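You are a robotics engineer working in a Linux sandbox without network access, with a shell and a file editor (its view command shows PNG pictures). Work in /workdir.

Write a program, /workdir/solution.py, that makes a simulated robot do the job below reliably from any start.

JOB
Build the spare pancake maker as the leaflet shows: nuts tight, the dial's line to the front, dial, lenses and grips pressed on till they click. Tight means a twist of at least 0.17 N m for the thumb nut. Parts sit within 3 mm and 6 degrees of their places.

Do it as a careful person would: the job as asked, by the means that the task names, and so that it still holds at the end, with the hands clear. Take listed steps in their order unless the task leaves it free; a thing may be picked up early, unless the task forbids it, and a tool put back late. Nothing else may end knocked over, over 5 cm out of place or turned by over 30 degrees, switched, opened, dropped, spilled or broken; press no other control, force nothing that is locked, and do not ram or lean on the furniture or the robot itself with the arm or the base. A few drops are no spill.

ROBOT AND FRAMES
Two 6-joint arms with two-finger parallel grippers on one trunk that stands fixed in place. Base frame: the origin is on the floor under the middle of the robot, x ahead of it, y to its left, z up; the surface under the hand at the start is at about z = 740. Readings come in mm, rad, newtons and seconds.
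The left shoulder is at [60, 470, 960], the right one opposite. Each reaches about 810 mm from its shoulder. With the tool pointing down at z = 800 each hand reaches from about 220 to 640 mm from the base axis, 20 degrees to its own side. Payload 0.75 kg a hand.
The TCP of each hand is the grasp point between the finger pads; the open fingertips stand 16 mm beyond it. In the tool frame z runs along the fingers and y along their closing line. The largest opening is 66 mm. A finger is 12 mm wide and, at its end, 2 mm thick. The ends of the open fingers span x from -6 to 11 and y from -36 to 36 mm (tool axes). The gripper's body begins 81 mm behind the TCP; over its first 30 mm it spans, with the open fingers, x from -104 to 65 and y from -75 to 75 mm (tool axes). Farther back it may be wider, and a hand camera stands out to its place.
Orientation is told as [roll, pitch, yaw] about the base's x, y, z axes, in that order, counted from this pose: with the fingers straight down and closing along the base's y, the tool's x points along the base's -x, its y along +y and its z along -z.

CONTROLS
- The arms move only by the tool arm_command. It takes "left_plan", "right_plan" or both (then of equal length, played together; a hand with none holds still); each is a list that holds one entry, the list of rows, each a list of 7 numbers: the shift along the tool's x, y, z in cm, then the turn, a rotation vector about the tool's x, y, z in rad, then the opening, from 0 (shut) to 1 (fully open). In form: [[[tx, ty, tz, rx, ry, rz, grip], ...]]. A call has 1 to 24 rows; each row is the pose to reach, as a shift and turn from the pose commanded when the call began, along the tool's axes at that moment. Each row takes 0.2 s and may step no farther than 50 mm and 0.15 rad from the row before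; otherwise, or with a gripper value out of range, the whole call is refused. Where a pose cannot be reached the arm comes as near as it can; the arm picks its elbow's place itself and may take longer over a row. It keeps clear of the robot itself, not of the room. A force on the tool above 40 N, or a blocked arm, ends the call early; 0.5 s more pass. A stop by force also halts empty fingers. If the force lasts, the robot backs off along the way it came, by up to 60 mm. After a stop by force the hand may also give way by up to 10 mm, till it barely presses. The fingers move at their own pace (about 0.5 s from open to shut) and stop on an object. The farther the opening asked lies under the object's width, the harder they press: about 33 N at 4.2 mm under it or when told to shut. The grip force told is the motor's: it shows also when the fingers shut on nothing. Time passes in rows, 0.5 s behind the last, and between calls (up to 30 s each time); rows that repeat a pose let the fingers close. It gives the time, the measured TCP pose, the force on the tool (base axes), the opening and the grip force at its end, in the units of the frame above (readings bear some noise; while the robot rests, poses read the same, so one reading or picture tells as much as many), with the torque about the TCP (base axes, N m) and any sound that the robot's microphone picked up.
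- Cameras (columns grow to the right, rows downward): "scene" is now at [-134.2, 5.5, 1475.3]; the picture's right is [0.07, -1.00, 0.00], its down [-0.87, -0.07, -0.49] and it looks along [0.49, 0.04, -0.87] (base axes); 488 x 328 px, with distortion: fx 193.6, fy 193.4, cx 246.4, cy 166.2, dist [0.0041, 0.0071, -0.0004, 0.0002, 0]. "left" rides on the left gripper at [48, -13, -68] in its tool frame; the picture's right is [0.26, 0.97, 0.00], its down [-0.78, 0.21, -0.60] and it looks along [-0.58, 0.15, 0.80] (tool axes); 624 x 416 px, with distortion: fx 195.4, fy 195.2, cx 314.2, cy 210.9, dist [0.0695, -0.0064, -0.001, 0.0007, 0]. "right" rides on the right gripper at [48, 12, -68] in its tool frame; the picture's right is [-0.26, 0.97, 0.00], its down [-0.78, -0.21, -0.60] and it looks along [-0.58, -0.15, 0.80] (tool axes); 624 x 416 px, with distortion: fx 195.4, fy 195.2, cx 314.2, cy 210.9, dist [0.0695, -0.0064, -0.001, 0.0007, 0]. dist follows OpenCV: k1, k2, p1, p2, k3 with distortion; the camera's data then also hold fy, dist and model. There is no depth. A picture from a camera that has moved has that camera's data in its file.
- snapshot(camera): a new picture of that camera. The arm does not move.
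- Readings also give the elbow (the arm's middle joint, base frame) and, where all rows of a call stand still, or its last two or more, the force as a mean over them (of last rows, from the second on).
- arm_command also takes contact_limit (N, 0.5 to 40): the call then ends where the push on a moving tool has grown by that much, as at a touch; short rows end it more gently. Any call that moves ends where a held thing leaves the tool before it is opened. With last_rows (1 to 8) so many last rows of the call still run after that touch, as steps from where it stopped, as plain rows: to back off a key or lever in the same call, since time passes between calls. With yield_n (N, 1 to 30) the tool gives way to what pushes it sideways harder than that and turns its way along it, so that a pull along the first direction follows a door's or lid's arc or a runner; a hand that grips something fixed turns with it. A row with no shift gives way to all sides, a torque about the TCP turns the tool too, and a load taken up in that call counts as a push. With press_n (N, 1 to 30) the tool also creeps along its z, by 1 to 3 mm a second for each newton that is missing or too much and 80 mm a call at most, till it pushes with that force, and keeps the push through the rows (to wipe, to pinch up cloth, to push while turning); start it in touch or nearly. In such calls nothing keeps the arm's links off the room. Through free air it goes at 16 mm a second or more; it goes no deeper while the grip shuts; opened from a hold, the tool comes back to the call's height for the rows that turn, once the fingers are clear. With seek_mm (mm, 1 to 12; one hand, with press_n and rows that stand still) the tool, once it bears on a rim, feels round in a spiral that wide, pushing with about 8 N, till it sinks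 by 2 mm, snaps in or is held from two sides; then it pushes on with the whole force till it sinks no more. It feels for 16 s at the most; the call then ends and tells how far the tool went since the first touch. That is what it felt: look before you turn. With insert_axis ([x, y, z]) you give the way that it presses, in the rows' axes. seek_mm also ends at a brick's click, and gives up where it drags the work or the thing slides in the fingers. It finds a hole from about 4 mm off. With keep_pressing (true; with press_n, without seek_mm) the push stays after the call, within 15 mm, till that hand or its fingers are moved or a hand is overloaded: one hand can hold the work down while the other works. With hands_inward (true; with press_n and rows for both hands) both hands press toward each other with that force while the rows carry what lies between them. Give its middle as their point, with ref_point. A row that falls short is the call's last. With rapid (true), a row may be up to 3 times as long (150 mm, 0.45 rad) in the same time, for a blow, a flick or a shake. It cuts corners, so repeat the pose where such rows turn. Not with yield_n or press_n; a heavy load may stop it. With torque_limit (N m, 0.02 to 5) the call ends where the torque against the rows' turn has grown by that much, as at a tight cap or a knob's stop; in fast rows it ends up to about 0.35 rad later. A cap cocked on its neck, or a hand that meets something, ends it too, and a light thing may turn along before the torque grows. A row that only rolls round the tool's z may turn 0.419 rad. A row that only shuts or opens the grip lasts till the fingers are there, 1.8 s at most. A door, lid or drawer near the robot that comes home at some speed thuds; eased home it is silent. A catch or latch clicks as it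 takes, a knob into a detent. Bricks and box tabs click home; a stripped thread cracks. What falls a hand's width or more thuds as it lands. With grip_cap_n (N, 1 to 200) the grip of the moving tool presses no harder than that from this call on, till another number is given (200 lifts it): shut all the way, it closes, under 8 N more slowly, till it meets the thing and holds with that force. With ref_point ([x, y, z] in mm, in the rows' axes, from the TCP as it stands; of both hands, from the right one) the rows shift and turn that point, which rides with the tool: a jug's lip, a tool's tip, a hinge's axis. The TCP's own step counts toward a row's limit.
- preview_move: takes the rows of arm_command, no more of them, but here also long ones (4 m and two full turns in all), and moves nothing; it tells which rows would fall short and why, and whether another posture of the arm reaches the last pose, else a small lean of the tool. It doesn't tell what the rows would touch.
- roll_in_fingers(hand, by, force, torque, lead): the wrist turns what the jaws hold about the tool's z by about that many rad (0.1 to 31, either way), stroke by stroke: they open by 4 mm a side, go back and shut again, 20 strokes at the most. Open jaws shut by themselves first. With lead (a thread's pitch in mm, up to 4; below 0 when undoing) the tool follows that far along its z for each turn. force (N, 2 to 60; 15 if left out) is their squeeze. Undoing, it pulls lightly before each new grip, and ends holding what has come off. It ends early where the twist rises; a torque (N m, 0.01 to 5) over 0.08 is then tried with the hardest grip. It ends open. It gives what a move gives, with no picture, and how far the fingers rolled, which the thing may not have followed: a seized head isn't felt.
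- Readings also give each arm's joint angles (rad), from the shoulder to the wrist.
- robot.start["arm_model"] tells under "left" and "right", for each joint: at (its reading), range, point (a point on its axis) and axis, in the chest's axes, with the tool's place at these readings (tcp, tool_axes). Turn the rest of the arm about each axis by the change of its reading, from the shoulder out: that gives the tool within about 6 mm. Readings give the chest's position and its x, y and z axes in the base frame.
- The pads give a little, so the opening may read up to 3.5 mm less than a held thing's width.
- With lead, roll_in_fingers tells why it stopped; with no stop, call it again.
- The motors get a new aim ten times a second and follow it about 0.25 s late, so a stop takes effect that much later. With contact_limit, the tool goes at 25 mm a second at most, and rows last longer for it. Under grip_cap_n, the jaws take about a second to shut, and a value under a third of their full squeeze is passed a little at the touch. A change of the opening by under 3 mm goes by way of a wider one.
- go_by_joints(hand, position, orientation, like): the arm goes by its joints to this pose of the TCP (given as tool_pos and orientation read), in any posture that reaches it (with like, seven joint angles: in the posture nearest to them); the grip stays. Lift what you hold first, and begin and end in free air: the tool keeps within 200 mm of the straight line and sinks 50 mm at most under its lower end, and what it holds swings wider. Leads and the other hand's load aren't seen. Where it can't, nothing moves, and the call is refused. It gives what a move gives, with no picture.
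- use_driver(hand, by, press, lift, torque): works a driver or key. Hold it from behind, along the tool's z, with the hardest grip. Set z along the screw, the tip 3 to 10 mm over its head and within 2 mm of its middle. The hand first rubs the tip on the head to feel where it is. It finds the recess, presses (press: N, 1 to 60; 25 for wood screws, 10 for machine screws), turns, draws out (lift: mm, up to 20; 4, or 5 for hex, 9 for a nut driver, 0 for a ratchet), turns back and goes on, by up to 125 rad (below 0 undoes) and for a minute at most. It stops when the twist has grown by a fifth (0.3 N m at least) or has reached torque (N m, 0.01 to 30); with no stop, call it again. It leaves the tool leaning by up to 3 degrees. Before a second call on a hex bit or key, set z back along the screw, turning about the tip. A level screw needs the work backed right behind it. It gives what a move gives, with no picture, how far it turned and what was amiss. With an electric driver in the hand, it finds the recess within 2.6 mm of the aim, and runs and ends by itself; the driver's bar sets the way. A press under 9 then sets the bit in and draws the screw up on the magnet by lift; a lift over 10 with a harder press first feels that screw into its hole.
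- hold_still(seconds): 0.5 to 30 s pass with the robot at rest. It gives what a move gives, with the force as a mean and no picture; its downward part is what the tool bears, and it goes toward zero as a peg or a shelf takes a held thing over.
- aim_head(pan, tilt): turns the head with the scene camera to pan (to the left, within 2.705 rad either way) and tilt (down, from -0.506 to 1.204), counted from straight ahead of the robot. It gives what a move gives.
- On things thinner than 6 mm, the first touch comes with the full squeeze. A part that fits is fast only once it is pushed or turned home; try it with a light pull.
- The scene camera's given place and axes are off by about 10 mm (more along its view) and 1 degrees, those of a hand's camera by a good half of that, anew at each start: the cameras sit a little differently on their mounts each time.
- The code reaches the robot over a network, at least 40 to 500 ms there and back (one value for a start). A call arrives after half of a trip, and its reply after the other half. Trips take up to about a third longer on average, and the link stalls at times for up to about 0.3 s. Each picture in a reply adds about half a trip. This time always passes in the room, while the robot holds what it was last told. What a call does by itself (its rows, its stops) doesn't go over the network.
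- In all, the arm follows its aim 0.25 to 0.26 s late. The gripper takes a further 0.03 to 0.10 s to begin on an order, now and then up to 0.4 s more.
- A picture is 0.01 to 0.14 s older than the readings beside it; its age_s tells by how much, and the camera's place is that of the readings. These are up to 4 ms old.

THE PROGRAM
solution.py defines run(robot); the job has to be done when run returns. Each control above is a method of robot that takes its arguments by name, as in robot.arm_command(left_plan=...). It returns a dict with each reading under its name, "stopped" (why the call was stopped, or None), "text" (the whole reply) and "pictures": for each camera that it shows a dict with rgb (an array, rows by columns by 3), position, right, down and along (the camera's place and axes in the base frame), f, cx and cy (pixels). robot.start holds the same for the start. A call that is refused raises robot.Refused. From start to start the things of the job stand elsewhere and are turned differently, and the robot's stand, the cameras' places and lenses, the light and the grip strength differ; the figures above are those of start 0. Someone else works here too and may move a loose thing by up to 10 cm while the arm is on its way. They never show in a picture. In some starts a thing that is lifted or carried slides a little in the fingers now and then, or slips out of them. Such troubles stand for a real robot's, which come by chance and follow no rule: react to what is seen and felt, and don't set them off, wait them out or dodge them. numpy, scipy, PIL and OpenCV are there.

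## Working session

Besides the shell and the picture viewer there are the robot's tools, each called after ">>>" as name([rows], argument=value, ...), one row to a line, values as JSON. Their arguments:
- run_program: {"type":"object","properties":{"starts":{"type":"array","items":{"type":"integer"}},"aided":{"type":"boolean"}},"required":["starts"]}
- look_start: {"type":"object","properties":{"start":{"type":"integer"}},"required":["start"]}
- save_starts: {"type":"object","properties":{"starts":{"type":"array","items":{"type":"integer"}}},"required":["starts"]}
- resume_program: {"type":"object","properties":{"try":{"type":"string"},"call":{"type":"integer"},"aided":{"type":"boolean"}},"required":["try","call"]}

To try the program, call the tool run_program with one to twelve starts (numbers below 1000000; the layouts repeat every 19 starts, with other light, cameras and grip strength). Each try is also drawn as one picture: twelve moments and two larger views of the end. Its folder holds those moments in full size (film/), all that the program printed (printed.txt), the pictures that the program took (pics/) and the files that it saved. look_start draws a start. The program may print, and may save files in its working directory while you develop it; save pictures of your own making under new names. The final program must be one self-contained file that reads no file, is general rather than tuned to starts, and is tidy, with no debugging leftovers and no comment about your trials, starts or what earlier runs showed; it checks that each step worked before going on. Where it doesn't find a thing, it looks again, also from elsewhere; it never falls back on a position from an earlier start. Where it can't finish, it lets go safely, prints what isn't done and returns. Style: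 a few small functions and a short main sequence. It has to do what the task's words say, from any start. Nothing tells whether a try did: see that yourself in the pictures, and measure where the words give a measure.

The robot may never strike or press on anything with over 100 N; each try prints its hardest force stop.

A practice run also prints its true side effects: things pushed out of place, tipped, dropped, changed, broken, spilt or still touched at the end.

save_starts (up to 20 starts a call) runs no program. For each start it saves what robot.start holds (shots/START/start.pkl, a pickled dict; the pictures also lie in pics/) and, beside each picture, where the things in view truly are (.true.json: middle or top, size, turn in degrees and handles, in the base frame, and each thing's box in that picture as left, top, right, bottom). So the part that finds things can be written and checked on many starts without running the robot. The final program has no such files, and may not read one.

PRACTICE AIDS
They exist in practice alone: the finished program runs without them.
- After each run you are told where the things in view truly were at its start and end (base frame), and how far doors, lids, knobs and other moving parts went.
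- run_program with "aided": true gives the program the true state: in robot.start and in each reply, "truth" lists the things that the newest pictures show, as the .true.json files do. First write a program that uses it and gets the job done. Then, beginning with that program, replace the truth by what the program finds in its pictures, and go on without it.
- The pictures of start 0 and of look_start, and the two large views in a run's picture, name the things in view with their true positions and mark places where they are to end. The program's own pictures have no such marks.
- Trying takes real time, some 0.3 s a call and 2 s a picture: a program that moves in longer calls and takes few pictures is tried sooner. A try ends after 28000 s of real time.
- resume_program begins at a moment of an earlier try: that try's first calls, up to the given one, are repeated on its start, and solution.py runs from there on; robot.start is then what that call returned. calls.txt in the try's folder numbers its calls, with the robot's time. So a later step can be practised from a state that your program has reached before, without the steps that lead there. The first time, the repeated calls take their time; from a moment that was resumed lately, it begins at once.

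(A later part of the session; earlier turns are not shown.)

```bash
cd /workdir; ls; wc -l src/*.py
```

```text
__pycache__
all17.sh
base0.py
build.sh
bund.py
cal0.pkl
cams.pkl
ck.py
clean11.py
dev.py
ed.py
fin.py
fing.py
hb.pkl
hb2.pkl
mb.py
mb1.pkl
mb2.pkl
mb3.pkl
mock
mock.py
mods.py
nut.sh
off.py
p1.py
p2.py
p3.py
p4.py
p5.py
p6.py
p7.py
p8.py
p9.py
pan.py
parts.pkl
pics
rows.pkl
runs
sheet.py
shots
show.py
solution.py
src
src_old10
src_old11
src_old4
src_old5
src_old7
src_old9
start0
t1.py
t10.py
t11.py
t12.py
t13.py
t14.py
t15.py
t16.py
t17.py
t18.py
t19.py
t2.py
t20.py
t21.py
t22.py
t23.py
t24.py
t25.py
t26.py
t27.py
t28.py
t29.py
t3.py
t30.py
t31.py
t32.py
t33.py
t34.py
t35.py
t36.py
t37.py
t38.py
t39.py
t4.py
t40.py
t41.py
t42.py
t43.py
t44.py
t45.py
t46.py
t47.py
t48.py
t49.py
t5.py
t50.py
t51.py
t52.py
t53.py
t54.py
t55.py
t56.py
t6.py
t7.py
t8.py
t9.py
tools.py
tr.sh
v
x
zoom.py
  104 src/a_geometry.py
  174 src/b_solids.py
   66 src/c_parts.py
  155 src/d_vision.py
  185 src/e_arm.py
   74 src/f_world.py
  281 src/g_hand.py
  366 src/i_plan.py
  186 src/j_find.py
  354 src/k_moves.py
  168 src/m_main.py
 2113 total
```

```bash
cd /workdir; cat src/k_moves.py
```

```text
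# ---------------------------------------------------------------- taking, carrying and setting down

def lowest_point(holder, frame):
    """How low the fingers and what they hold would reach at a pose."""
    points = [carry(inverse(holder.frame()) @ hand.frame(), hand_points(FULL_OPENING)) for hand in holder.hands]
    if holder.held:
        points.append(carry(holder.held.place.value, relief(holder.held.kind)[::7] * (1, 1, 0)))
    return carry(frame, np.vstack(points))[:, 2].min()


def make_room(bench, holder, tool):
    """Parks the other hand if it is free and too near."""
    for other in bench.hands:
        its_y, own_y = other.frame()[1, 3], tool[1, 3]
        if other not in holder.hands and other.grip and abs(its_y) < 380 + 0.5 * abs(own_y) * (its_y * own_y > 0):
            park(other)


def travel(bench, holder, tool):
    """Goes up, across over all the parts, and down to the pose."""
    make_room(bench, holder, tool)
    tops = [part.frame()[2, 3] + height_of(part.kind) for part in bench.parts if part is not holder.held]
    cruise = max(tops + [TABLE]) + 18
    way = [shifted(frame, UP * max(cruise - lowest_point(holder, frame), 0)) for frame in holder.way_to(tool)]
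    if not all(hand.aim_known for hand in holder.hands):
        holder.rise(way[0][2, 3] - holder.frame()[2, 3])
    pace = 0.4 if len(holder.hands) == 2 else 0.7 if holder.held else 1.0
    holder.move((holder.straight(holder.frame(), way[0]), pace / 2), ([holder.posture(frame) for frame in way[1:]], pace),
                (holder.straight(way[-1], tool), pace / 2))


def parking(hand):
    return hand_pose(hand.side, SHOULDERS[hand.side] + (300, 0, -20), 0)


def park(hand):
    """Takes the hand out of the other one's way."""
    hand.rise(max(TABLE + 130 - hand.frame()[2, 3], 0), 0.6)
    hand.move(([hand.posture(parking(hand))], 1.0))


def overlook(bench, hand, part, anew=False):
    """Goes to where the hand's camera shows a whole part; if anew, from another side than now."""
    back = pose((20, 0, -60 - radius_of(part.kind)))
    tools = np.array([hand_pose(hand.side, part.frame()[:3, 3], yaw, lean) @ back
                      for yaw in np.arange(16) * math.pi / 8 for lean in (0, 0.2, 0.4)])
    costs = strain(bench, tools)[bench.hands.index(hand)] + (2 if anew else -0.5) * tools[:, :3, 0] @ hand.frame()[:3, 0]
    hand.grip, tool = 1.0, tools[costs.argmin()]
    travel(bench, hand, shifted(tool, UP * max(TABLE + 95 - tool[2, 3], 0)))


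def look_at(bench, hand, part):
    """Sees a part and what it stands on."""
    hand.look()
    if part.carrier:
        bench.track(hand, part.carrier)
    if part.step:
        bench.see(hand, part, 2, 25)
    else:
        bench.track(hand, part)


def reach_round(bench, plan):
    """Brings the open fingers round a part, looking twice on the way down."""
    hand, part, hold = plan.hand, plan.part, HOLDS[plan.part.kind]
    planned, clear = part.frame(), min(height_of(part.kind) - hold.height, 16) + 6

    def over(height):
        return shifted(part.frame() @ plan.grasp, UP * height)
    if part.kind == "element" and not under(bench, part):
        overlook(bench, hand, part)
        look_at(bench, hand, part)
        orient(bench, Sight(hand), part)
    hand.grip = min((hold.width + 16) / FULL_OPENING, 1.0)
    travel(bench, hand, over(clear + 40))
    look_at(bench, hand, part)
    if not part.carrier and radius_of(part.kind) < 75:
        orient(bench, Sight(hand), part)
    if norm(step_between(planned, part.frame()) * (1, 1, 1, 0, 0, 40)) > 15:
        part.lost = not part.carrier and radius_of(part.kind) > 75
        raise Trouble(f"the {part.kind} has been moved")
    hand.settle(over(clear + 6), within=2.0)
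    look_at(bench, hand, part)
    hand.settle(over(clear + 4), within=2.5)
    hand.move((hand.straight(hand.frame(), over(0)), 0.25))
    hand.settle(over(0), within=1.0)


def has_hold(holder, part):
    return all(-4.5 < hand.opening - HOLDS[part.kind].width < 2 and hand.opening > 0.5 for hand in holder.hands)


def grasp(bench, plan):
    """Closes the hand on a part. A small one is drawn to the middle between the fingers."""
    hand, part = plan.hand, plan.part
    reach_round(bench, plan)
    hand.shut()
    if not has_hold(hand, part):
        part.lost = not part.carrier
        raise Trouble(f"the fingers missed the {part.kind}")
    bench.belief.blur(part.place, (0.5, 0.5, 0, 0, 0, 0.01))
    if part.kind not in FOOTPRINTS:
        aside = carry(inverse(hand.frame()) @ part.frame() @ plan.grasp, PINCH)[1]
        part.place.value = part.place.value @ inverse(part.frame()) @ shifted(part.frame(), -aside * hand.frame()[:3, 1])


def check_hold(bench, holder):
    if not has_hold(holder, holder.held):
        raise Trouble(f"the {holder.held.kind} has slipped")
    bench.see_held(holder)


def pick(bench, *plans):
    """Lifts a part with one hand or with both, and sees how it sits in the fingers."""
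    part = plans[0].part
    for plan in plans:
        grasp(bench, plan)
    bench.leave_rest(part)
    if not part.carrier:
        part.home = part.frame()
    holder = plans[0].hand if len(plans) == 1 else Pair([plan.hand for plan in plans])
    bench.hand_over(part, holder, part.frame(), (0.6, 0.6, 0.5, 0.008, 0.008, 0.025 if len(plans) == 1 else 0.005))
    holder.held = part
    for hand in holder.hands:
        hand.weight, hand.weight_at = HOLDS[part.kind].weight / len(plans), PINCH
    holder.rise(30, 0.25)
    holder.look()
    check_hold(bench, holder)
    return holder


def let_go(holder, width):
    holder.held = None
    for hand in holder.hands:
        hand.weight = 0.0
    holder.relax()
    holder.set_opening(width + 8)
    holder.rise(40)


def holding(hand, frame):
    """The tool pose that brings the held part to a pose, and the point of the tool that the part stands on."""
    return frame @ inverse(hand.held.place.value), hand.held.place.value[:3, 3]


def put_down(bench, holder, goal):
    """Stands the held part on a flat place."""
    part = holder.held
    travel(bench, holder, holding(holder, shifted(goal, UP * 25))[0])
    holder.look()
    bench.see_held(holder)
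    holder.settle(*holding(holder, shifted(goal, UP * 4)), within=3)
    holder.tap(*holding(holder, goal), 3)
    part.home = upright(*part.frame()[:2, 3], goal[2, 3], yaw_of(part.frame()))
    bench.hand_over(part, under(bench, part), part.home, (1, 1, 0.2, 0.002, 0.002, 0.04))
    let_go(holder, HOLDS[part.kind].width)
    holder.look()
    bench.track(holder, part)


def relay(bench, plan):
    if plan.cost > 4 * HARD:
        raise Trouble(f"the {plan.part.kind} is out of reach")
    pick(bench, plan)
    put_down(bench, plan.hand, plan.goal)


def drag(bench, plan):
    """Slides a big part over the table along the plan's way."""
    hand, part = plan.hand, plan.part
    grasp(bench, plan)
    with contextlib.suppress(Halt):
        for frame in [*plan.goal[1:], plan.goal[-1]]:
            hand.bias_doubt += 0.01 ** 2
            hand.move((hand.straight(hand.frame(), frame @ plan.grasp), 0.15))
    frame = hand.frame() @ inverse(plan.grasp)
    bench.hand_over(part, None, upright(*frame[:2, 3], TABLE, yaw_of(frame)), (1.5, 1.5, 0.2, 0.001, 0.001, 0))
    bench.belief.blur(part.place, (0, 0, 0, 0, 0, 0.1), axes=adjoint(pose(carry(plan.grasp, PINCH))))
    hand.bias[:] = 0
    let_go(hand, HOLDS[part.kind].width)
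    hand.look()
    bench.track(hand, part)


# ---------------------------------------------------------------- fitting a part

NUDGES = [(0, 0), (0, 0), (1.1, 0), (-1.1, 0), (0, 1.1), (0, -1.1), (2, 0), (-2, 0), (1.2, 1.4), (-1.2, -1.4),
          (1.2, -1.4), (-1.2, 1.4)]


def seat_frame(bench, step, seat):
    """Where a seat is now; it goes with the part that it is on."""
    base = bench.named(step.base)
    return base.frame() @ (inverse(base.step.seat) @ seat if base.step else seat)


def check_view(bench, holder, step):
    """Looks at the housing, at the part that the step builds on, and at the held part."""
    holder.look()
    if holder.held:
        check_hold(bench, holder)
    bench.loosen(bench.named("housing"), 0.3)
    bench.track(holder, bench.named("housing"))
    if step.base != "housing":
        bench.see(holder.hands[0], bench.named(step.base), 2, 25, 0.42)


def lower(bench, hand, step, seat):
    """Lowers the held part through its gates. Where it catches, it is lifted and tried a little to one side."""
    def at(height, nudge=(0, 0)):
        ahead = unit(hand.hands[0].camera()[:3, 2] * (1, 1, 0))
        return holding(hand, shifted(seat_frame(bench, step, seat), UP * height + nudge[0] * ahead
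                                     + nudge[1] * np.cross(UP, ahead)))

    def height():
        return -hand.miss(*at(0))[2]

    def passes(gate, nudge, depth):
        hand.tap(*at(gate, nudge), depth)
        return height() < gate - 2.4
    travel(bench, hand, at(step.gates[0] + 25)[0])
    check_view(bench, hand, step)
    for gate in step.gates:
        for nudge in NUDGES:
            hand.settle(*at(gate + 3), within=1.0)
            check_view(bench, hand, step)
            hand.settle(*at(gate + 2.5, nudge), within=0.8, tries=2)
            if passes(gate, nudge, 4.5) or passes(gate, nudge, 8):
                break
        else:
            raise Trouble(f"the {step.kind} does not go in")
    while height() > 3:
        before = height()
        hand.move(([hand.toward(*at(max(before - 7, -1)))], 0.15), learn=False)
        if height() > before - 1.5:
            break
    if step.finish == "lay":
        check_view(bench, hand, step)
        hand.settle(*at(0.5), within=0.8)


def press_home(hand, step):
    """Presses the held part onto its seat; one that clicks, ever harder till it does."""
    if len(hand.hands) == 2:
        return hand.tap(hand.frame(), PINCH, 3)
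    hand.weight, point = 0.0, hand.held.place.value[:3, 3]
    for force in {"click": (4, 8, 12, 17, 23), "lay": ()}.get(step.finish, (3,)):
        hand.press(force, point)
        if "snap" in hand.heard:
            return
    if step.finish == "click":
        raise Trouble(f"the {step.kind} did not click")


def sits(bench, holder, part, step):
    """Whether a part that was let go is seen in its seat, and down all round. In doubt it is looked at again from
    elsewhere."""
    loose_fit, hand = step.finish == "lay", holder.hands[0]
    for look in range(loose_fit, 3):
        if look:
            overlook(bench, hand, part, look == 2)
        viewer = hand if look else holder
        try:
            check_view(bench, viewer, step)
        except Trouble:
            continue
        part.lost = not any([bench.see(one, part, 4, least=0.42) for one in viewer.hands])
        miss = step_between(seat_frame(bench, step, step.seat), part.frame())
        if not part.lost and miss[2] + radius_of(part.kind) * norm(miss[3:5]) > 2.8:
            return False
        if not part.lost and norm(miss[:2]) < (2.0 if loose_fit else 2.6) and norm(miss[3:]) < 0.09:
            return True
        bench.belief.blur(part.place, (1, 1, 1.5, 0.02, 0.02, 0.04))
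    return False


def fit_part(bench, plans, step):
    """Takes a part to its seat and checks that it is there. A click is proof of that."""
    holder, part, seat = pick(bench, *plans), plans[0].part, plans[0].goal
    holder.heard = ""
    lower(bench, holder, step, seat)
    press_home(holder, step)
    bench.hand_over(part, bench.named("housing"), part.frame() @ inverse(seat) @ step.seat,
                    (0.8, 0.8, 1.0, 0.02, 0.02, 0.02))
    if step.finish == "click":
        bench.build_in(part, step)
    let_go(holder, HOLDS[part.kind].width)
    if not part.step:
        if not sits(bench, holder, part, step):
            raise Trouble(f"the {part.kind} does not sit right")
        bench.build_in(part, step)
        bench.see(holder.hands[0], part, 2, 25)


# ---------------------------------------------------------------- screwing a nut down

STROKE, PITCH, THREAD, LIGHT_GRIP = 2.9, 1.0, 6.0, 14
SEATED, TIGHT, FIRM = 0.15, 0.25, 0.33


def wind_back(bench, hand, nut):
    """Winds the open hand back and centres it on the nut. Returns the twist that the wrist's own friction takes."""
    hand.relax()
    hand.set_opening(42)
    hand.roll(-STROKE - hand.aim[5])
    idle = -hand.twist
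    bench.loosen(nut.carrier, 2)
    look_at(bench, hand, nut)
    over = nut.frame()[:3, 3] + UP * (HOLDS["nut"].height + 1.5) + PINCH
    hand.settle(hand_pose(hand.side, over, yaw_of(hand.frame()) + math.pi))
    return idle


def stroke(hand, nut):
    """Turns the nut on; near the thread's end slowly and with the full grip. Returns whether it has met a twist there."""
    running = (nut.turned + 2 * STROKE) / (2 * math.pi) * PITCH < THREAD - 0.6
    hand.shut(LIGHT_GRIP if running else 200)
    if not has_hold(hand, nut):
        raise Trouble("the fingers missed the nut")
    start = hand.joints[5]
    with contextlib.suppress(Halt):
        hand.roll(STROKE - hand.aim[5], 2.9 if running else 0.45, torque_limit=SEATED)
    nut.turned += hand.joints[5] - start
    nut.place.value[2, 3] = nut.step.seat[2, 3] - min(nut.turned / (2 * math.pi) * PITCH, THREAD)
    return not running and hand.joints[5] < STROKE - 0.1


def tighten(hand, idle):
    """Turns on in small steps till the twist is firm. Returns whether the nut is tight, which it also is where the
    fingers have rolled over its flats at a somewhat lower twist."""
    twists = [0.0]
    while len(twists) <= 30 and hand.aim[5] < HIGHEST[5] + 0.04:
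        hand.roll(0.03)
        twists.append(hand.twist - idle)
        if np.mean(twists[-2:]) > FIRM:
            return True
    return len(twists) > 30 and np.convolve(twists, (0.5, 0.5)).max() > TIGHT


def screw_down(bench, nut):
    """Turns a nut down its stud till it is tight."""
    plan = screw_plan(bench, nut)
    hand, idle = plan.hand, []
    reach_round(bench, plan)
    while not nut.tight:
        if len(idle) > 12:
            raise Trouble("the nut does not come tight")
        idle.append(wind_back(bench, hand, nut))
        nut.tight = stroke(hand, nut) and tighten(hand, np.mean(idle))
    let_go(hand, HOLDS["nut"].width + 8)
    bench.loosen(nut.carrier, 2)
    look_at(bench, hand, nut)
```

```bash
cd /workdir; cat src/e_arm.py src/g_hand.py
```

```text
# ---------------------------------------------------------------- the arm: kinematics and motion

SHOULDERS = {"left": np.array([60.0, 470.0, 960.0]), "right": np.array([60.0, -470.0, 960.0])}
UPPER_ARM, FOREARM, WRIST_TO_TOOL = np.array([60.0, 0.0, 300.0]), 299.7, 199.7
LOWEST = np.array([-2.9, -1.7, 0.42, -2.0, 0.35, -2.95])
HIGHEST = np.array([2.9, 1.15, 2.9, 2.0, 2.1, 2.95])
STIFFNESS = np.array([43, 265, 227, 10, 37, 10.4]) * 1000
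SCATTER = np.array([3.0, 1.5, 3.0, 3.0, 3.0, 3.0]) / 1000
MIRROR = {"left": np.array([-1, 1, 1, -1, 1, -1]), "right": np.ones(6)}
DOWN = np.diag([-1.0, 1.0, -1.0])
FULL_OPENING = 66.0


def about_y(angle):
    return turn((0, angle, 0))


def about_z(angle):
    return turn((0, 0, angle))


def tool_pose(side, joints):
    upper = about_z(joints[0]) @ about_y(joints[1])
    fore = upper @ about_y(joints[2])
    tool = fore @ about_z(joints[3]) @ about_y(joints[4]) @ about_z(joints[5])
    return pose(SHOULDERS[side] + upper @ UPPER_ARM + fore[:, 2] * FOREARM + tool[:, 2] * WRIST_TO_TOOL, tool)


def joint_angles(side, tools):
    """The elbow-up postures for one or many tool poses. Beyond the reach the elbow comes out straight."""
    wrist = tools[..., :3, 3] - tools[..., :3, 2] * WRIST_TO_TOOL - SHOULDERS[side]
    upper, crank = norm(UPPER_ARM), math.atan2(UPPER_ARM[0], UPPER_ARM[2])
    bend = np.arccos(np.clip((norm(wrist) ** 2 - upper ** 2 - FOREARM ** 2) / (2 * upper * FOREARM), -1, 1))
    swing = np.arctan2(wrist[..., 1], wrist[..., 0])
    lift = np.arctan2(norm(wrist[..., :2]), wrist[..., 2])
    lift -= np.arctan2(FOREARM * np.sin(bend), upper + FOREARM * np.cos(bend))
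    across = np.stack([-np.sin(swing), np.cos(swing), 0 * swing], -1)
    along = np.sin(lift + bend)[..., None] * np.cross(across, UP) + np.cos(lift + bend)[..., None] * UP
    hand = np.stack([np.cross(across, along), across, along], -2) @ tools[..., :3, :3]
    return np.stack([swing, lift - crank, bend + crank, np.arctan2(hand[..., 1, 2], hand[..., 0, 2]),
                     np.arccos(np.clip(hand[..., 2, 2], -1, 1)), np.arctan2(hand[..., 2, 1], -hand[..., 2, 0])], -1)


def jacobian(side, joints, point):
    """How a point of the tool shifts, and how the tool turns, with each joint; in the base's axes."""
    tool, moved = tool_pose(side, joints), [tool_pose(side, joints + step) for step in 1e-5 * np.eye(6)]
    return np.array([np.r_[carry(other, point) - carry(tool, point), turn_vector(other[:3, :3] @ tool[:3, :3].T)]
                     for other in moved]).T / 1e-5


def wrist_reach(joints):
    return 60 * math.cos(joints[1]) + 300 * math.sin(joints[1]) + 300 * math.sin(joints[1] + joints[2])


def own_sag(joints):
    """How far the command must lead each joint to bear the arm's weight."""
    return np.array([0, -4e-5 * wrist_reach(joints), -0.011 * math.sin(joints[1] + joints[2]), 0, 0, 0])


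def friction(joints):
    """How far the command must lead each joint to move it."""
    return np.array([5.0, 3.5 + 0.019 * wrist_reach(joints), 6.0, 0.5, 1.0, 2.0]) / 1000


def hand_pose(side, place, yaw, lean=0.0):
    """Fingers down, turned by yaw, their tips leaning away from the shoulder."""
    outward = unit(np.r_[np.asarray(place, float)[:2] - SHOULDERS[side][:2], 0])
    return pose(place, turn(lean * np.cross(outward, UP)) @ about_z(yaw) @ DOWN)


class Arm:
    """One arm in terms of its joint readings. The joints are soft, so each command leads its posture."""

    def __init__(self, robot, side):
        self.robot, self.side, self.grip, self.heard = robot, side, 1.0, ""
        self.note(robot.start)
        self.aim, self.aim_known, self.weight, self.weight_at = self.joints, False, 0.0, np.zeros(3)
        self.bias, self.bias_doubt = np.zeros(6), np.full(6, 0.005 ** 2)

    def note(self, reply):
        """Takes in a reply. The joint readings are coarse, so they are blended with the tool's pose."""
        self.opening, self.heard = reply[self.side + "_opening"], self.heard + reply["text"].partition("heard:")[2]
        self.twist = reply[self.side + "_wrist_torque"][2]
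        joints = np.delete(reply[self.side + "_joint angles"], 2) * MIRROR[self.side]
        tool, slopes = tool_pose(self.side, joints), jacobian(self.side, joints, np.zeros(3))
        spin = Rotation.from_euler("xyz", reply[self.side + "_orientation"]).as_matrix() @ DOWN @ tool[:3, :3].T
        miss = np.r_[reply[self.side + "_tool_pos"] - tool[:3, 3], turn_vector(spin)]
        self.joints = joints + slopes.T @ np.linalg.solve(slopes @ slopes.T + np.diag([300 ** 2] * 3 + [4] * 3), miss)

    def row(self, command):
        step = step_between(tool_pose(self.side, self.aim), tool_pose(self.side, command))
        return [*(step / (10, 10, 10, 1, 1, 1)).tolist(), self.grip]

    def jump(self, joints):
        """Goes to a command in free air. Afterwards the commanded pose is known, whatever it was before."""
        tool, like = tool_pose(self.side, joints), np.insert(joints * MIRROR[self.side], 2, 0.0)
        spin = Rotation.from_matrix(tool[:3, :3] @ DOWN).as_euler("xyz")
        self.note(self.robot.go_by_joints(hand=self.side, position=tool[:3, 3].tolist(), orientation=spin.tolist(),
                                          like=like.tolist()))
        self.aim, self.aim_known = joints, True

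    def give(self, joints, force, point):
        """How far the command must lead the joints for a point of the tool to push with that force."""
        return jacobian(self.side, joints, point)[:3].T @ force / STIFFNESS

    def balanced(self, joints):
        """The command that holds a posture."""
        load = self.give(joints, UP * self.weight, self.weight_at) if self.weight else 0
        return joints + own_sag(joints) + self.bias + load

    def course(self, legs):
        """The commands for legs, each a list of postures and a pace, and those for coming to rest."""
        course, last = [], self.joints
        for postures, pace in legs:
            commands = []
            for posture in postures:
                self.driven = np.abs(posture - last) > 0.0005
                lead = np.sign(posture - last) * friction(posture) * self.driven
                commands, last = commands + [self.balanced(last) + lead, self.balanced(posture) + lead], posture
            course += [(commands, pace), *dwell(commands[-1], 1)]
        self.bias_doubt += (0.01 * min(norm(last - self.joints), 0.5)) ** 2 + 0.0005 ** 2
        return course + [course[-1], ([self.balanced(last)], 1)]

    def learn_sag(self, wanted):
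        gain = self.bias_doubt / (self.bias_doubt + SCATTER ** 2) * self.driven
        self.bias += gain * np.clip(wanted - self.joints, -0.02, 0.02)
        self.bias_doubt *= 1 - gain

    def press(self, force, point):
        """Pushes a point of the tool down for a moment."""
        lead = self.give(self.joints, -UP * force, point)
        pushed = self.balanced(self.joints) + lead + np.tanh(lead / 0.001) * friction(self.joints)
        play({self: [([pushed], 0.15), *dwell(pushed, 2)]})

    def roll(self, angle, pace=2.9, **options):
        """Turns the last joint alone."""
        parts = int(abs(angle) / 3) + 1
        for _ in range(parts):
            rolled = self.aim + (0, 0, 0, 0, 0, angle / parts)
            play({self: [([rolled], pace), *dwell(rolled, 2)]}, **options)

    def shut(self, force=200):
        self.grip = 0.0
        play({self: dwell(self.aim, 4)}, grip_cap_n=force)


def dwell(command, rows):
    return [([command], 1)] * rows


def resampled(points, count, clock=None):
    clock = range(len(points)) if clock is None else clock
    times = np.linspace(0, clock[-1], count)
    return list(np.transpose([np.interp(times, clock, column) for column in np.transpose(points)]))


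def rows_needed(side, commands):
    """How many rows each step between commands takes at full pace."""
    tools = [tool_pose(side, joints) for joints in commands]
    steps = np.array([step_between(a, b) for a, b in zip(tools, tools[1:])])
    return np.maximum(norm(steps[:, :3]) / 44, norm(steps[:, 3:]) / 0.135) + 1e-6


def play(courses, **options):
    """Plays each arm's course, a list of legs with their commands and pace, so that the arms keep in step."""
    commands = {arm: [arm.aim] for arm in courses}
    for legs in zip(*courses.values()):
        fine = {arm: resampled([commands[arm][-1], *np.clip(corners, LOWEST - 0.07, HIGHEST + 0.07)],
                               4 * len(corners) + 1)
                for arm, (corners, _) in zip(courses, legs)}
        clock = np.r_[0, np.cumsum(np.max([rows_needed(arm.side, own) for arm, own in fine.items()], 0)) / legs[0][1]]
        for arm, own in fine.items():
            commands[arm] += resampled(own, int(clock[-1]) + 2, clock)[1:]
    for first in range(1, len(next(iter(commands.values()))), 24):
        plans = {arm.side + "_plan": [[arm.row(command) for command in own[first:first + 24]]]
                 for arm, own in commands.items()}
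        reply = next(iter(commands)).robot.arm_command(**plans, **options)
        halt = reply["stopped"] or ("out of reach" in reply["text"] and "out of reach")
        for arm, own in commands.items():
            arm.note(reply)
            arm.aim, arm.aim_known = (arm.joints, False) if halt else (own[:first + 24][-1], arm.aim_known)
        if halt:
            raise Halt(f"an arm halted: {halt}")


# ---------------------------------------------------------------- a hand with its camera, and the parts that it sees

WOBBLE = np.array([1.8, 1.8, 1.0, 0.005, 0.005, 0.002])
SHOVE = np.array([1.0, 1.0, 0.0, 0.0, 0.0, 0.012])
PINCH = np.array([0.0, 0.0, 10.0])


@dataclass(eq=False)
class Part:
    """A part whose place is known relative to its carrier: the table (None), a hand or the housing.
    Its home is where it was last picked up, and its step is the one that has built it in."""
    kind: str
    place: Estimate
    carrier: object = None
    home: np.ndarray = None
    step: object = None
    turned: float = 0.0
    tight: bool = False
    lost: bool = False

    def frame(self):
        return self.carrier.frame() @ self.place.value if self.carrier else self.place.value

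    def estimates(self):
        return [self.place] + (self.carrier.estimates() if self.carrier else [])


class Holder:
    """One hand, or both together, moving in terms of true poses."""
    hands, held = (), None

    def move(self, *legs, learn=True):
        """Goes along legs, each a list of postures and a pace, and comes to rest."""
        legs = [(np.reshape(postures, (-1, len(self.hands), 6)), pace) for postures, pace in legs]
        play({hand: hand.course([(postures[:, k], pace) for postures, pace in legs])
              for k, hand in enumerate(self.hands)})
        for hand, wanted in zip(self.hands, legs[-1][0][-1]) if learn else ():
            hand.learn_sag(wanted)

    def straight(self, start, end):
        """Postures along the straight line between two poses."""
        way = step_between(start, end)
        count = int(norm(way[:3]) / 25 + norm(way[3:]) / 0.2) + 2
        return [self.posture(frame) for frame in between(start, end, count)[1:]]

    def rise(self, height, pace=0.3):
        self.move((self.straight(self.frame(), shifted(self.frame(), UP * height)), pace))
        for hand in self.hands:
            if not hand.aim_known:
                hand.jump(hand.aim)

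    def relax(self):
        """Stops pushing."""
        play({hand: [([hand.balanced(hand.joints)], 0.3)] for hand in self.hands})

    def set_opening(self, width):
        for hand in self.hands:
            hand.grip = float(np.clip(width / FULL_OPENING, 0, 1))
        play({hand: dwell(hand.aim, 4) for hand in self.hands})

    def miss(self, tool, point):
        """How far a point of the tool, and its heading, are from where they would be at that pose."""
        here = self.frame()
        return np.r_[carry(tool, point) - carry(here, point), turn_vector(tool[:3, :3] @ here[:3, :3].T)]

    def settle(self, tool, point=PINCH, within=1.0, tries=4):
        """Steps to a pose till the point is within so many mm."""
        lever = max(radius_of(self.held.kind) if self.held else 0, 40)
        for _ in range(tries):
            miss = self.miss(tool, point)
            if norm(miss[:2]) < within and max(abs(miss[2]), norm(miss[3:] * (40, 40, lever))) < max(within, 1):
                break
            self.move(([self.toward(tool, point)], 0.35))

    def tap(self, tool, point, depth):
        """Goes down through a pose and that much farther."""
        self.move(([self.toward(tool, point, depth)], 0.15), learn=False)

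    def look(self):
        for hand in self.hands:
            hand.take_picture()


class Hand(Arm, Holder):
    """An arm that knows how wrong its readings are."""
    creep, slide_at = np.array([0.3, 0.05, 0.4, 0.002, 0.008, 0.005]), pose(PINCH)

    def __init__(self, robot, side, belief):
        super().__init__(robot, side)
        self.hands, self.belief, self.looked_from, self.view, self.cast = [self], belief, self.joints, None, None
        self.mishaps = []
        mount = inverse(tool_pose(side, self.joints)) @ View(robot.start["pictures"][side]).told
        self.offsets = belief.add(np.zeros(6), [0.04] * 6)
        self.stand = belief.add(np.eye(4), (3, 2, 2, 0, 0, 0))
        self.wobble = belief.add(np.zeros(6), WOBBLE)
        self.mount = belief.add(mount, (4, 4, 7, 0.007, 0.007, 0.007))

    def frame(self, joints=None):
        joints = self.joints if joints is None else joints
        return nudged(self.stand.value @ tool_pose(self.side, joints + self.offsets.value), self.wobble.value)

    def camera(self):
        return self.frame() @ self.mount.value

    def estimates(self):
        return [self.offsets, self.stand, self.wobble]

    def posture(self, tools):
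        bare = inverse(self.stand.value) @ tools @ inverse(nudged(np.eye(4), self.wobble.value))
        return joint_angles(self.side, bare) - self.offsets.value

    def slide(self):
        """How far the held part may slide at once. One that is held off its middle tips too."""
        x, y = np.abs(self.held.place.value[:2, 3])
        return np.array([0.5, 0.1, 3.0, 0.004 + 0.0005 * y, 0.012 + 0.001 * x, 0.05])

    def way_to(self, tool):
        return [self.frame(joints) for joints in np.linspace(self.joints, self.posture(tool), 10)]

    def toward(self, tool, point, depth=0.0):
        """The posture for a pose nearby. Small errors of the sticky waist and elbow are made up for by the wrist.
        The depth beyond the pose is left to the shoulder alone, so that the tool passes the pose exactly."""
        change = self.posture(tool) - self.joints
        slopes = jacobian(self.side, self.joints + self.offsets.value, point)
        if np.abs(change).max() < 0.04:
            change[[0, 2]] *= np.abs(change[[0, 2]]) > (0.004, 0.007)
            free = [1, 3, 4, 5]
            left = self.miss(tool, point) - slopes[:, [0, 2]] @ change[[0, 2]]
            change[free] = np.linalg.solve(slopes[np.ix_([0, 1, 2, 5], free)], left[[0, 1, 2, 5]])
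        change[1] -= depth / slopes[2, 1]
        return self.joints + change

    def take_picture(self):
        self.view = View(self.robot.snapshot(camera=self.side)["pictures"][self.side])
        self.view.hidden = finger_mask(self.view, self.mount.value, self.opening)
        keep = 0.98 * math.exp(-norm(self.joints - self.looked_from) / 0.5)
        self.belief.blur(self.wobble, WOBBLE * math.sqrt(1 - keep ** 2), keep)
        self.wobble.value, self.looked_from = self.wobble.value * keep, self.joints


class Pair(Holder):
    """Both hands on one part. Their frame lies midway between the pinches, with x from one to the other."""
    creep, slide_at = np.array([0.3, 0.3, 0.4, 0.008, 0.002, 0.002]), np.eye(4)

    def __init__(self, hands):
        self.hands, self.ups = hands, [hand.frame()[2, :3] for hand in hands]
        self.tools = [inverse(self.frame()) @ hand.frame() for hand in hands]

    def frame(self):
        frames = [hand.frame() for hand in self.hands]
        first, second = (carry(frame, PINCH) for frame in frames)
        along = unit(second - first)
        across = unit(np.cross(sum(frame[:3, :3] @ up for frame, up in zip(frames, self.ups)), along))
        return pose((first + second) / 2, np.c_[along, across, np.cross(along, across)])

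    def estimates(self):
        return [estimate for hand in self.hands for estimate in hand.estimates()]

    def posture(self, frame):
        return [hand.posture(frame @ tool) for hand, tool in zip(self.hands, self.tools)]

    def slide(self):
        return np.array([1.25, 1.25, 1.5, 0.05, 0.0125, 0.0125])

    def way_to(self, frame):
        return between(self.frame(), frame, 10)

    def toward(self, frame, point, depth=0.0):
        return [hand.toward(frame @ tool, PINCH, depth) for hand, tool in zip(self.hands, self.tools)]


class Bench:
    """Both hands and all the parts."""

    def __init__(self, robot):
        self.robot, self.belief, self.parts, self.table_edges, self.attempts = robot, Belief(), [], None, Counter()
        self.hands = [Hand(robot, side, self.belief) for side in SHOULDERS]

    def add(self, kind, frame, sigmas):
        self.parts.append(Part(kind, self.belief.add(frame, sigmas)))
        return self.parts[-1]

    def forget(self, part):
        for other in [other for other in self.parts if other.carrier is part]:
            self.forget(other)
        self.parts.remove(part)
        self.belief.forget(part.place)

    def spin(self, part, angle):
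        """Takes a part to be turned by that angle from how it was thought to be."""
        part.place.value = part.place.value @ upright(0, 0, 0, angle)
        self.belief.scale(part.place, adjoint(upright(0, 0, 0, -angle)))
        self.belief.blur(part.place, (0.5, 0.5, 0, 0, 0, 0.1))

    def inside_table(self, points):
        return -(points[..., :2] @ self.table_edges[:, :2].T + self.table_edges[:, 2]).max(-1)

    def named(self, kind):
        return next(part for part in self.parts if part.kind == kind)

    def loose(self, kind):
        return [part for part in self.parts if part.kind == kind and not part.step]

    def built_in(self, step):
        return next((part for part in self.parts if part.step is step), None)

    def hand_over(self, part, carrier, frame, sigmas):
        """From now on the part, which is at that pose, moves with the carrier."""
        part.carrier, part.place.value = carrier, inverse(carrier.frame()) @ frame if carrier else frame
        self.belief.blur(part.place, sigmas, 0)

    def build_in(self, part, step):
        part.step, part.lost = step, False
        self.hand_over(part, part.carrier, part.carrier.frame() @ step.seat, (0.7, 0.7, 0.3, 0.003, 0.003, 0.015))
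        for hand in self.hands:
            hand.mishaps.clear()

    def leave_rest(self, part):
        """The rest that a part has lain on stays where it is."""
        for rest in [rest for rest in self.parts if rest.carrier is part]:
            self.hand_over(rest, None, rest.frame(), SHOVE)

    def loosen(self, part, scale):
        """Allows for a part's having been shoved on what it stands on."""
        self.belief.blur(part.place, SHOVE * scale)

    def predict(self, hand, part):
        return self.belief.predict(lambda: inverse(hand.camera()) @ part.frame(),
                                   {hand.mount, *hand.estimates(), *part.estimates()})

    def match(self, hand, part, tries=3, doubt=0):
        """Matches a part, with all that is built into it, to the hand's last picture."""
        prediction = self.predict(hand, part)
        built_in = [other for other in self.parts if other.step and other.carrier is part]
        solids = MODELS[part.kind] + [Placed(solid, other.place.value)
                                      for other in built_in for solid in MODELS[other.kind]]
        others = [(MODELS[other.kind], inverse(hand.camera()) @ other.frame()) for other in self.parts
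                  if other not in (part, *built_in) and norm(other.frame()[:2, 3] - part.frame()[:2, 3]) < 200]
        return prediction, fit(hand.view, solids, prediction[0], prediction[2] + doubt, others, tries)

    def see(self, hand, part, tries=3, surprise=math.inf, least=0.5):
        """Learns from a match of at least that quality. Returns whether there was one."""
        prediction, found = self.match(hand, part, tries)
        step = step_between(prediction[0], found.frame)
        if found.quality < least or step @ np.linalg.solve(prediction[2], step) > surprise:
            return False
        self.belief.learn(prediction, found)
        part.lost = False
        return True

    def track(self, holder, part):
        """Sees a part, allowing more and more for its having moved."""
        for scale, surprise, least in ((0, 25, 0.38), (2, math.inf, 0.44), (6, math.inf, 0.5)):
            self.loosen(part, scale)
            if any([self.see(hand, part, 4, surprise, least) for hand in holder.hands]):
                return
        part.lost = True
        raise Trouble(f"the {part.kind} is not where it was")

    def see_held(self, holder):
        """Sees how the held part sits. It is taken to have slid in the fingers only if that matches clearly better."""
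        part = holder.held
        axes = adjoint(inverse(part.place.value) @ holder.slide_at)
        self.belief.blur(part.place, holder.creep, axes=axes)
        steady, slid = (np.mean([self.match(hand, part, 4, doubt)[1].quality for hand in holder.hands])
                        for doubt in (0, axes * holder.slide() ** 2 @ axes.T))
        if slid > steady + 0.035:
            self.belief.blur(part.place, holder.slide(), axes=axes)
        for hand in holder.hands:
            self.see(hand, part, 4, least=0.42)

    def see_fingers(self, hand):
        """Learns how the camera sits on the hand from the open fingers in its last picture."""
        hand.view.hidden[:] = False
        prediction = self.belief.predict(lambda: inverse(hand.mount.value), [hand.mount])
        found = fit(hand.view, MODELS["fingers"], prediction[0], prediction[2], tries=6)
        found.information /= 4
        self.belief.learn(prediction, found)
        hand.view.hidden = finger_mask(hand.view, hand.mount.value, hand.opening)
```

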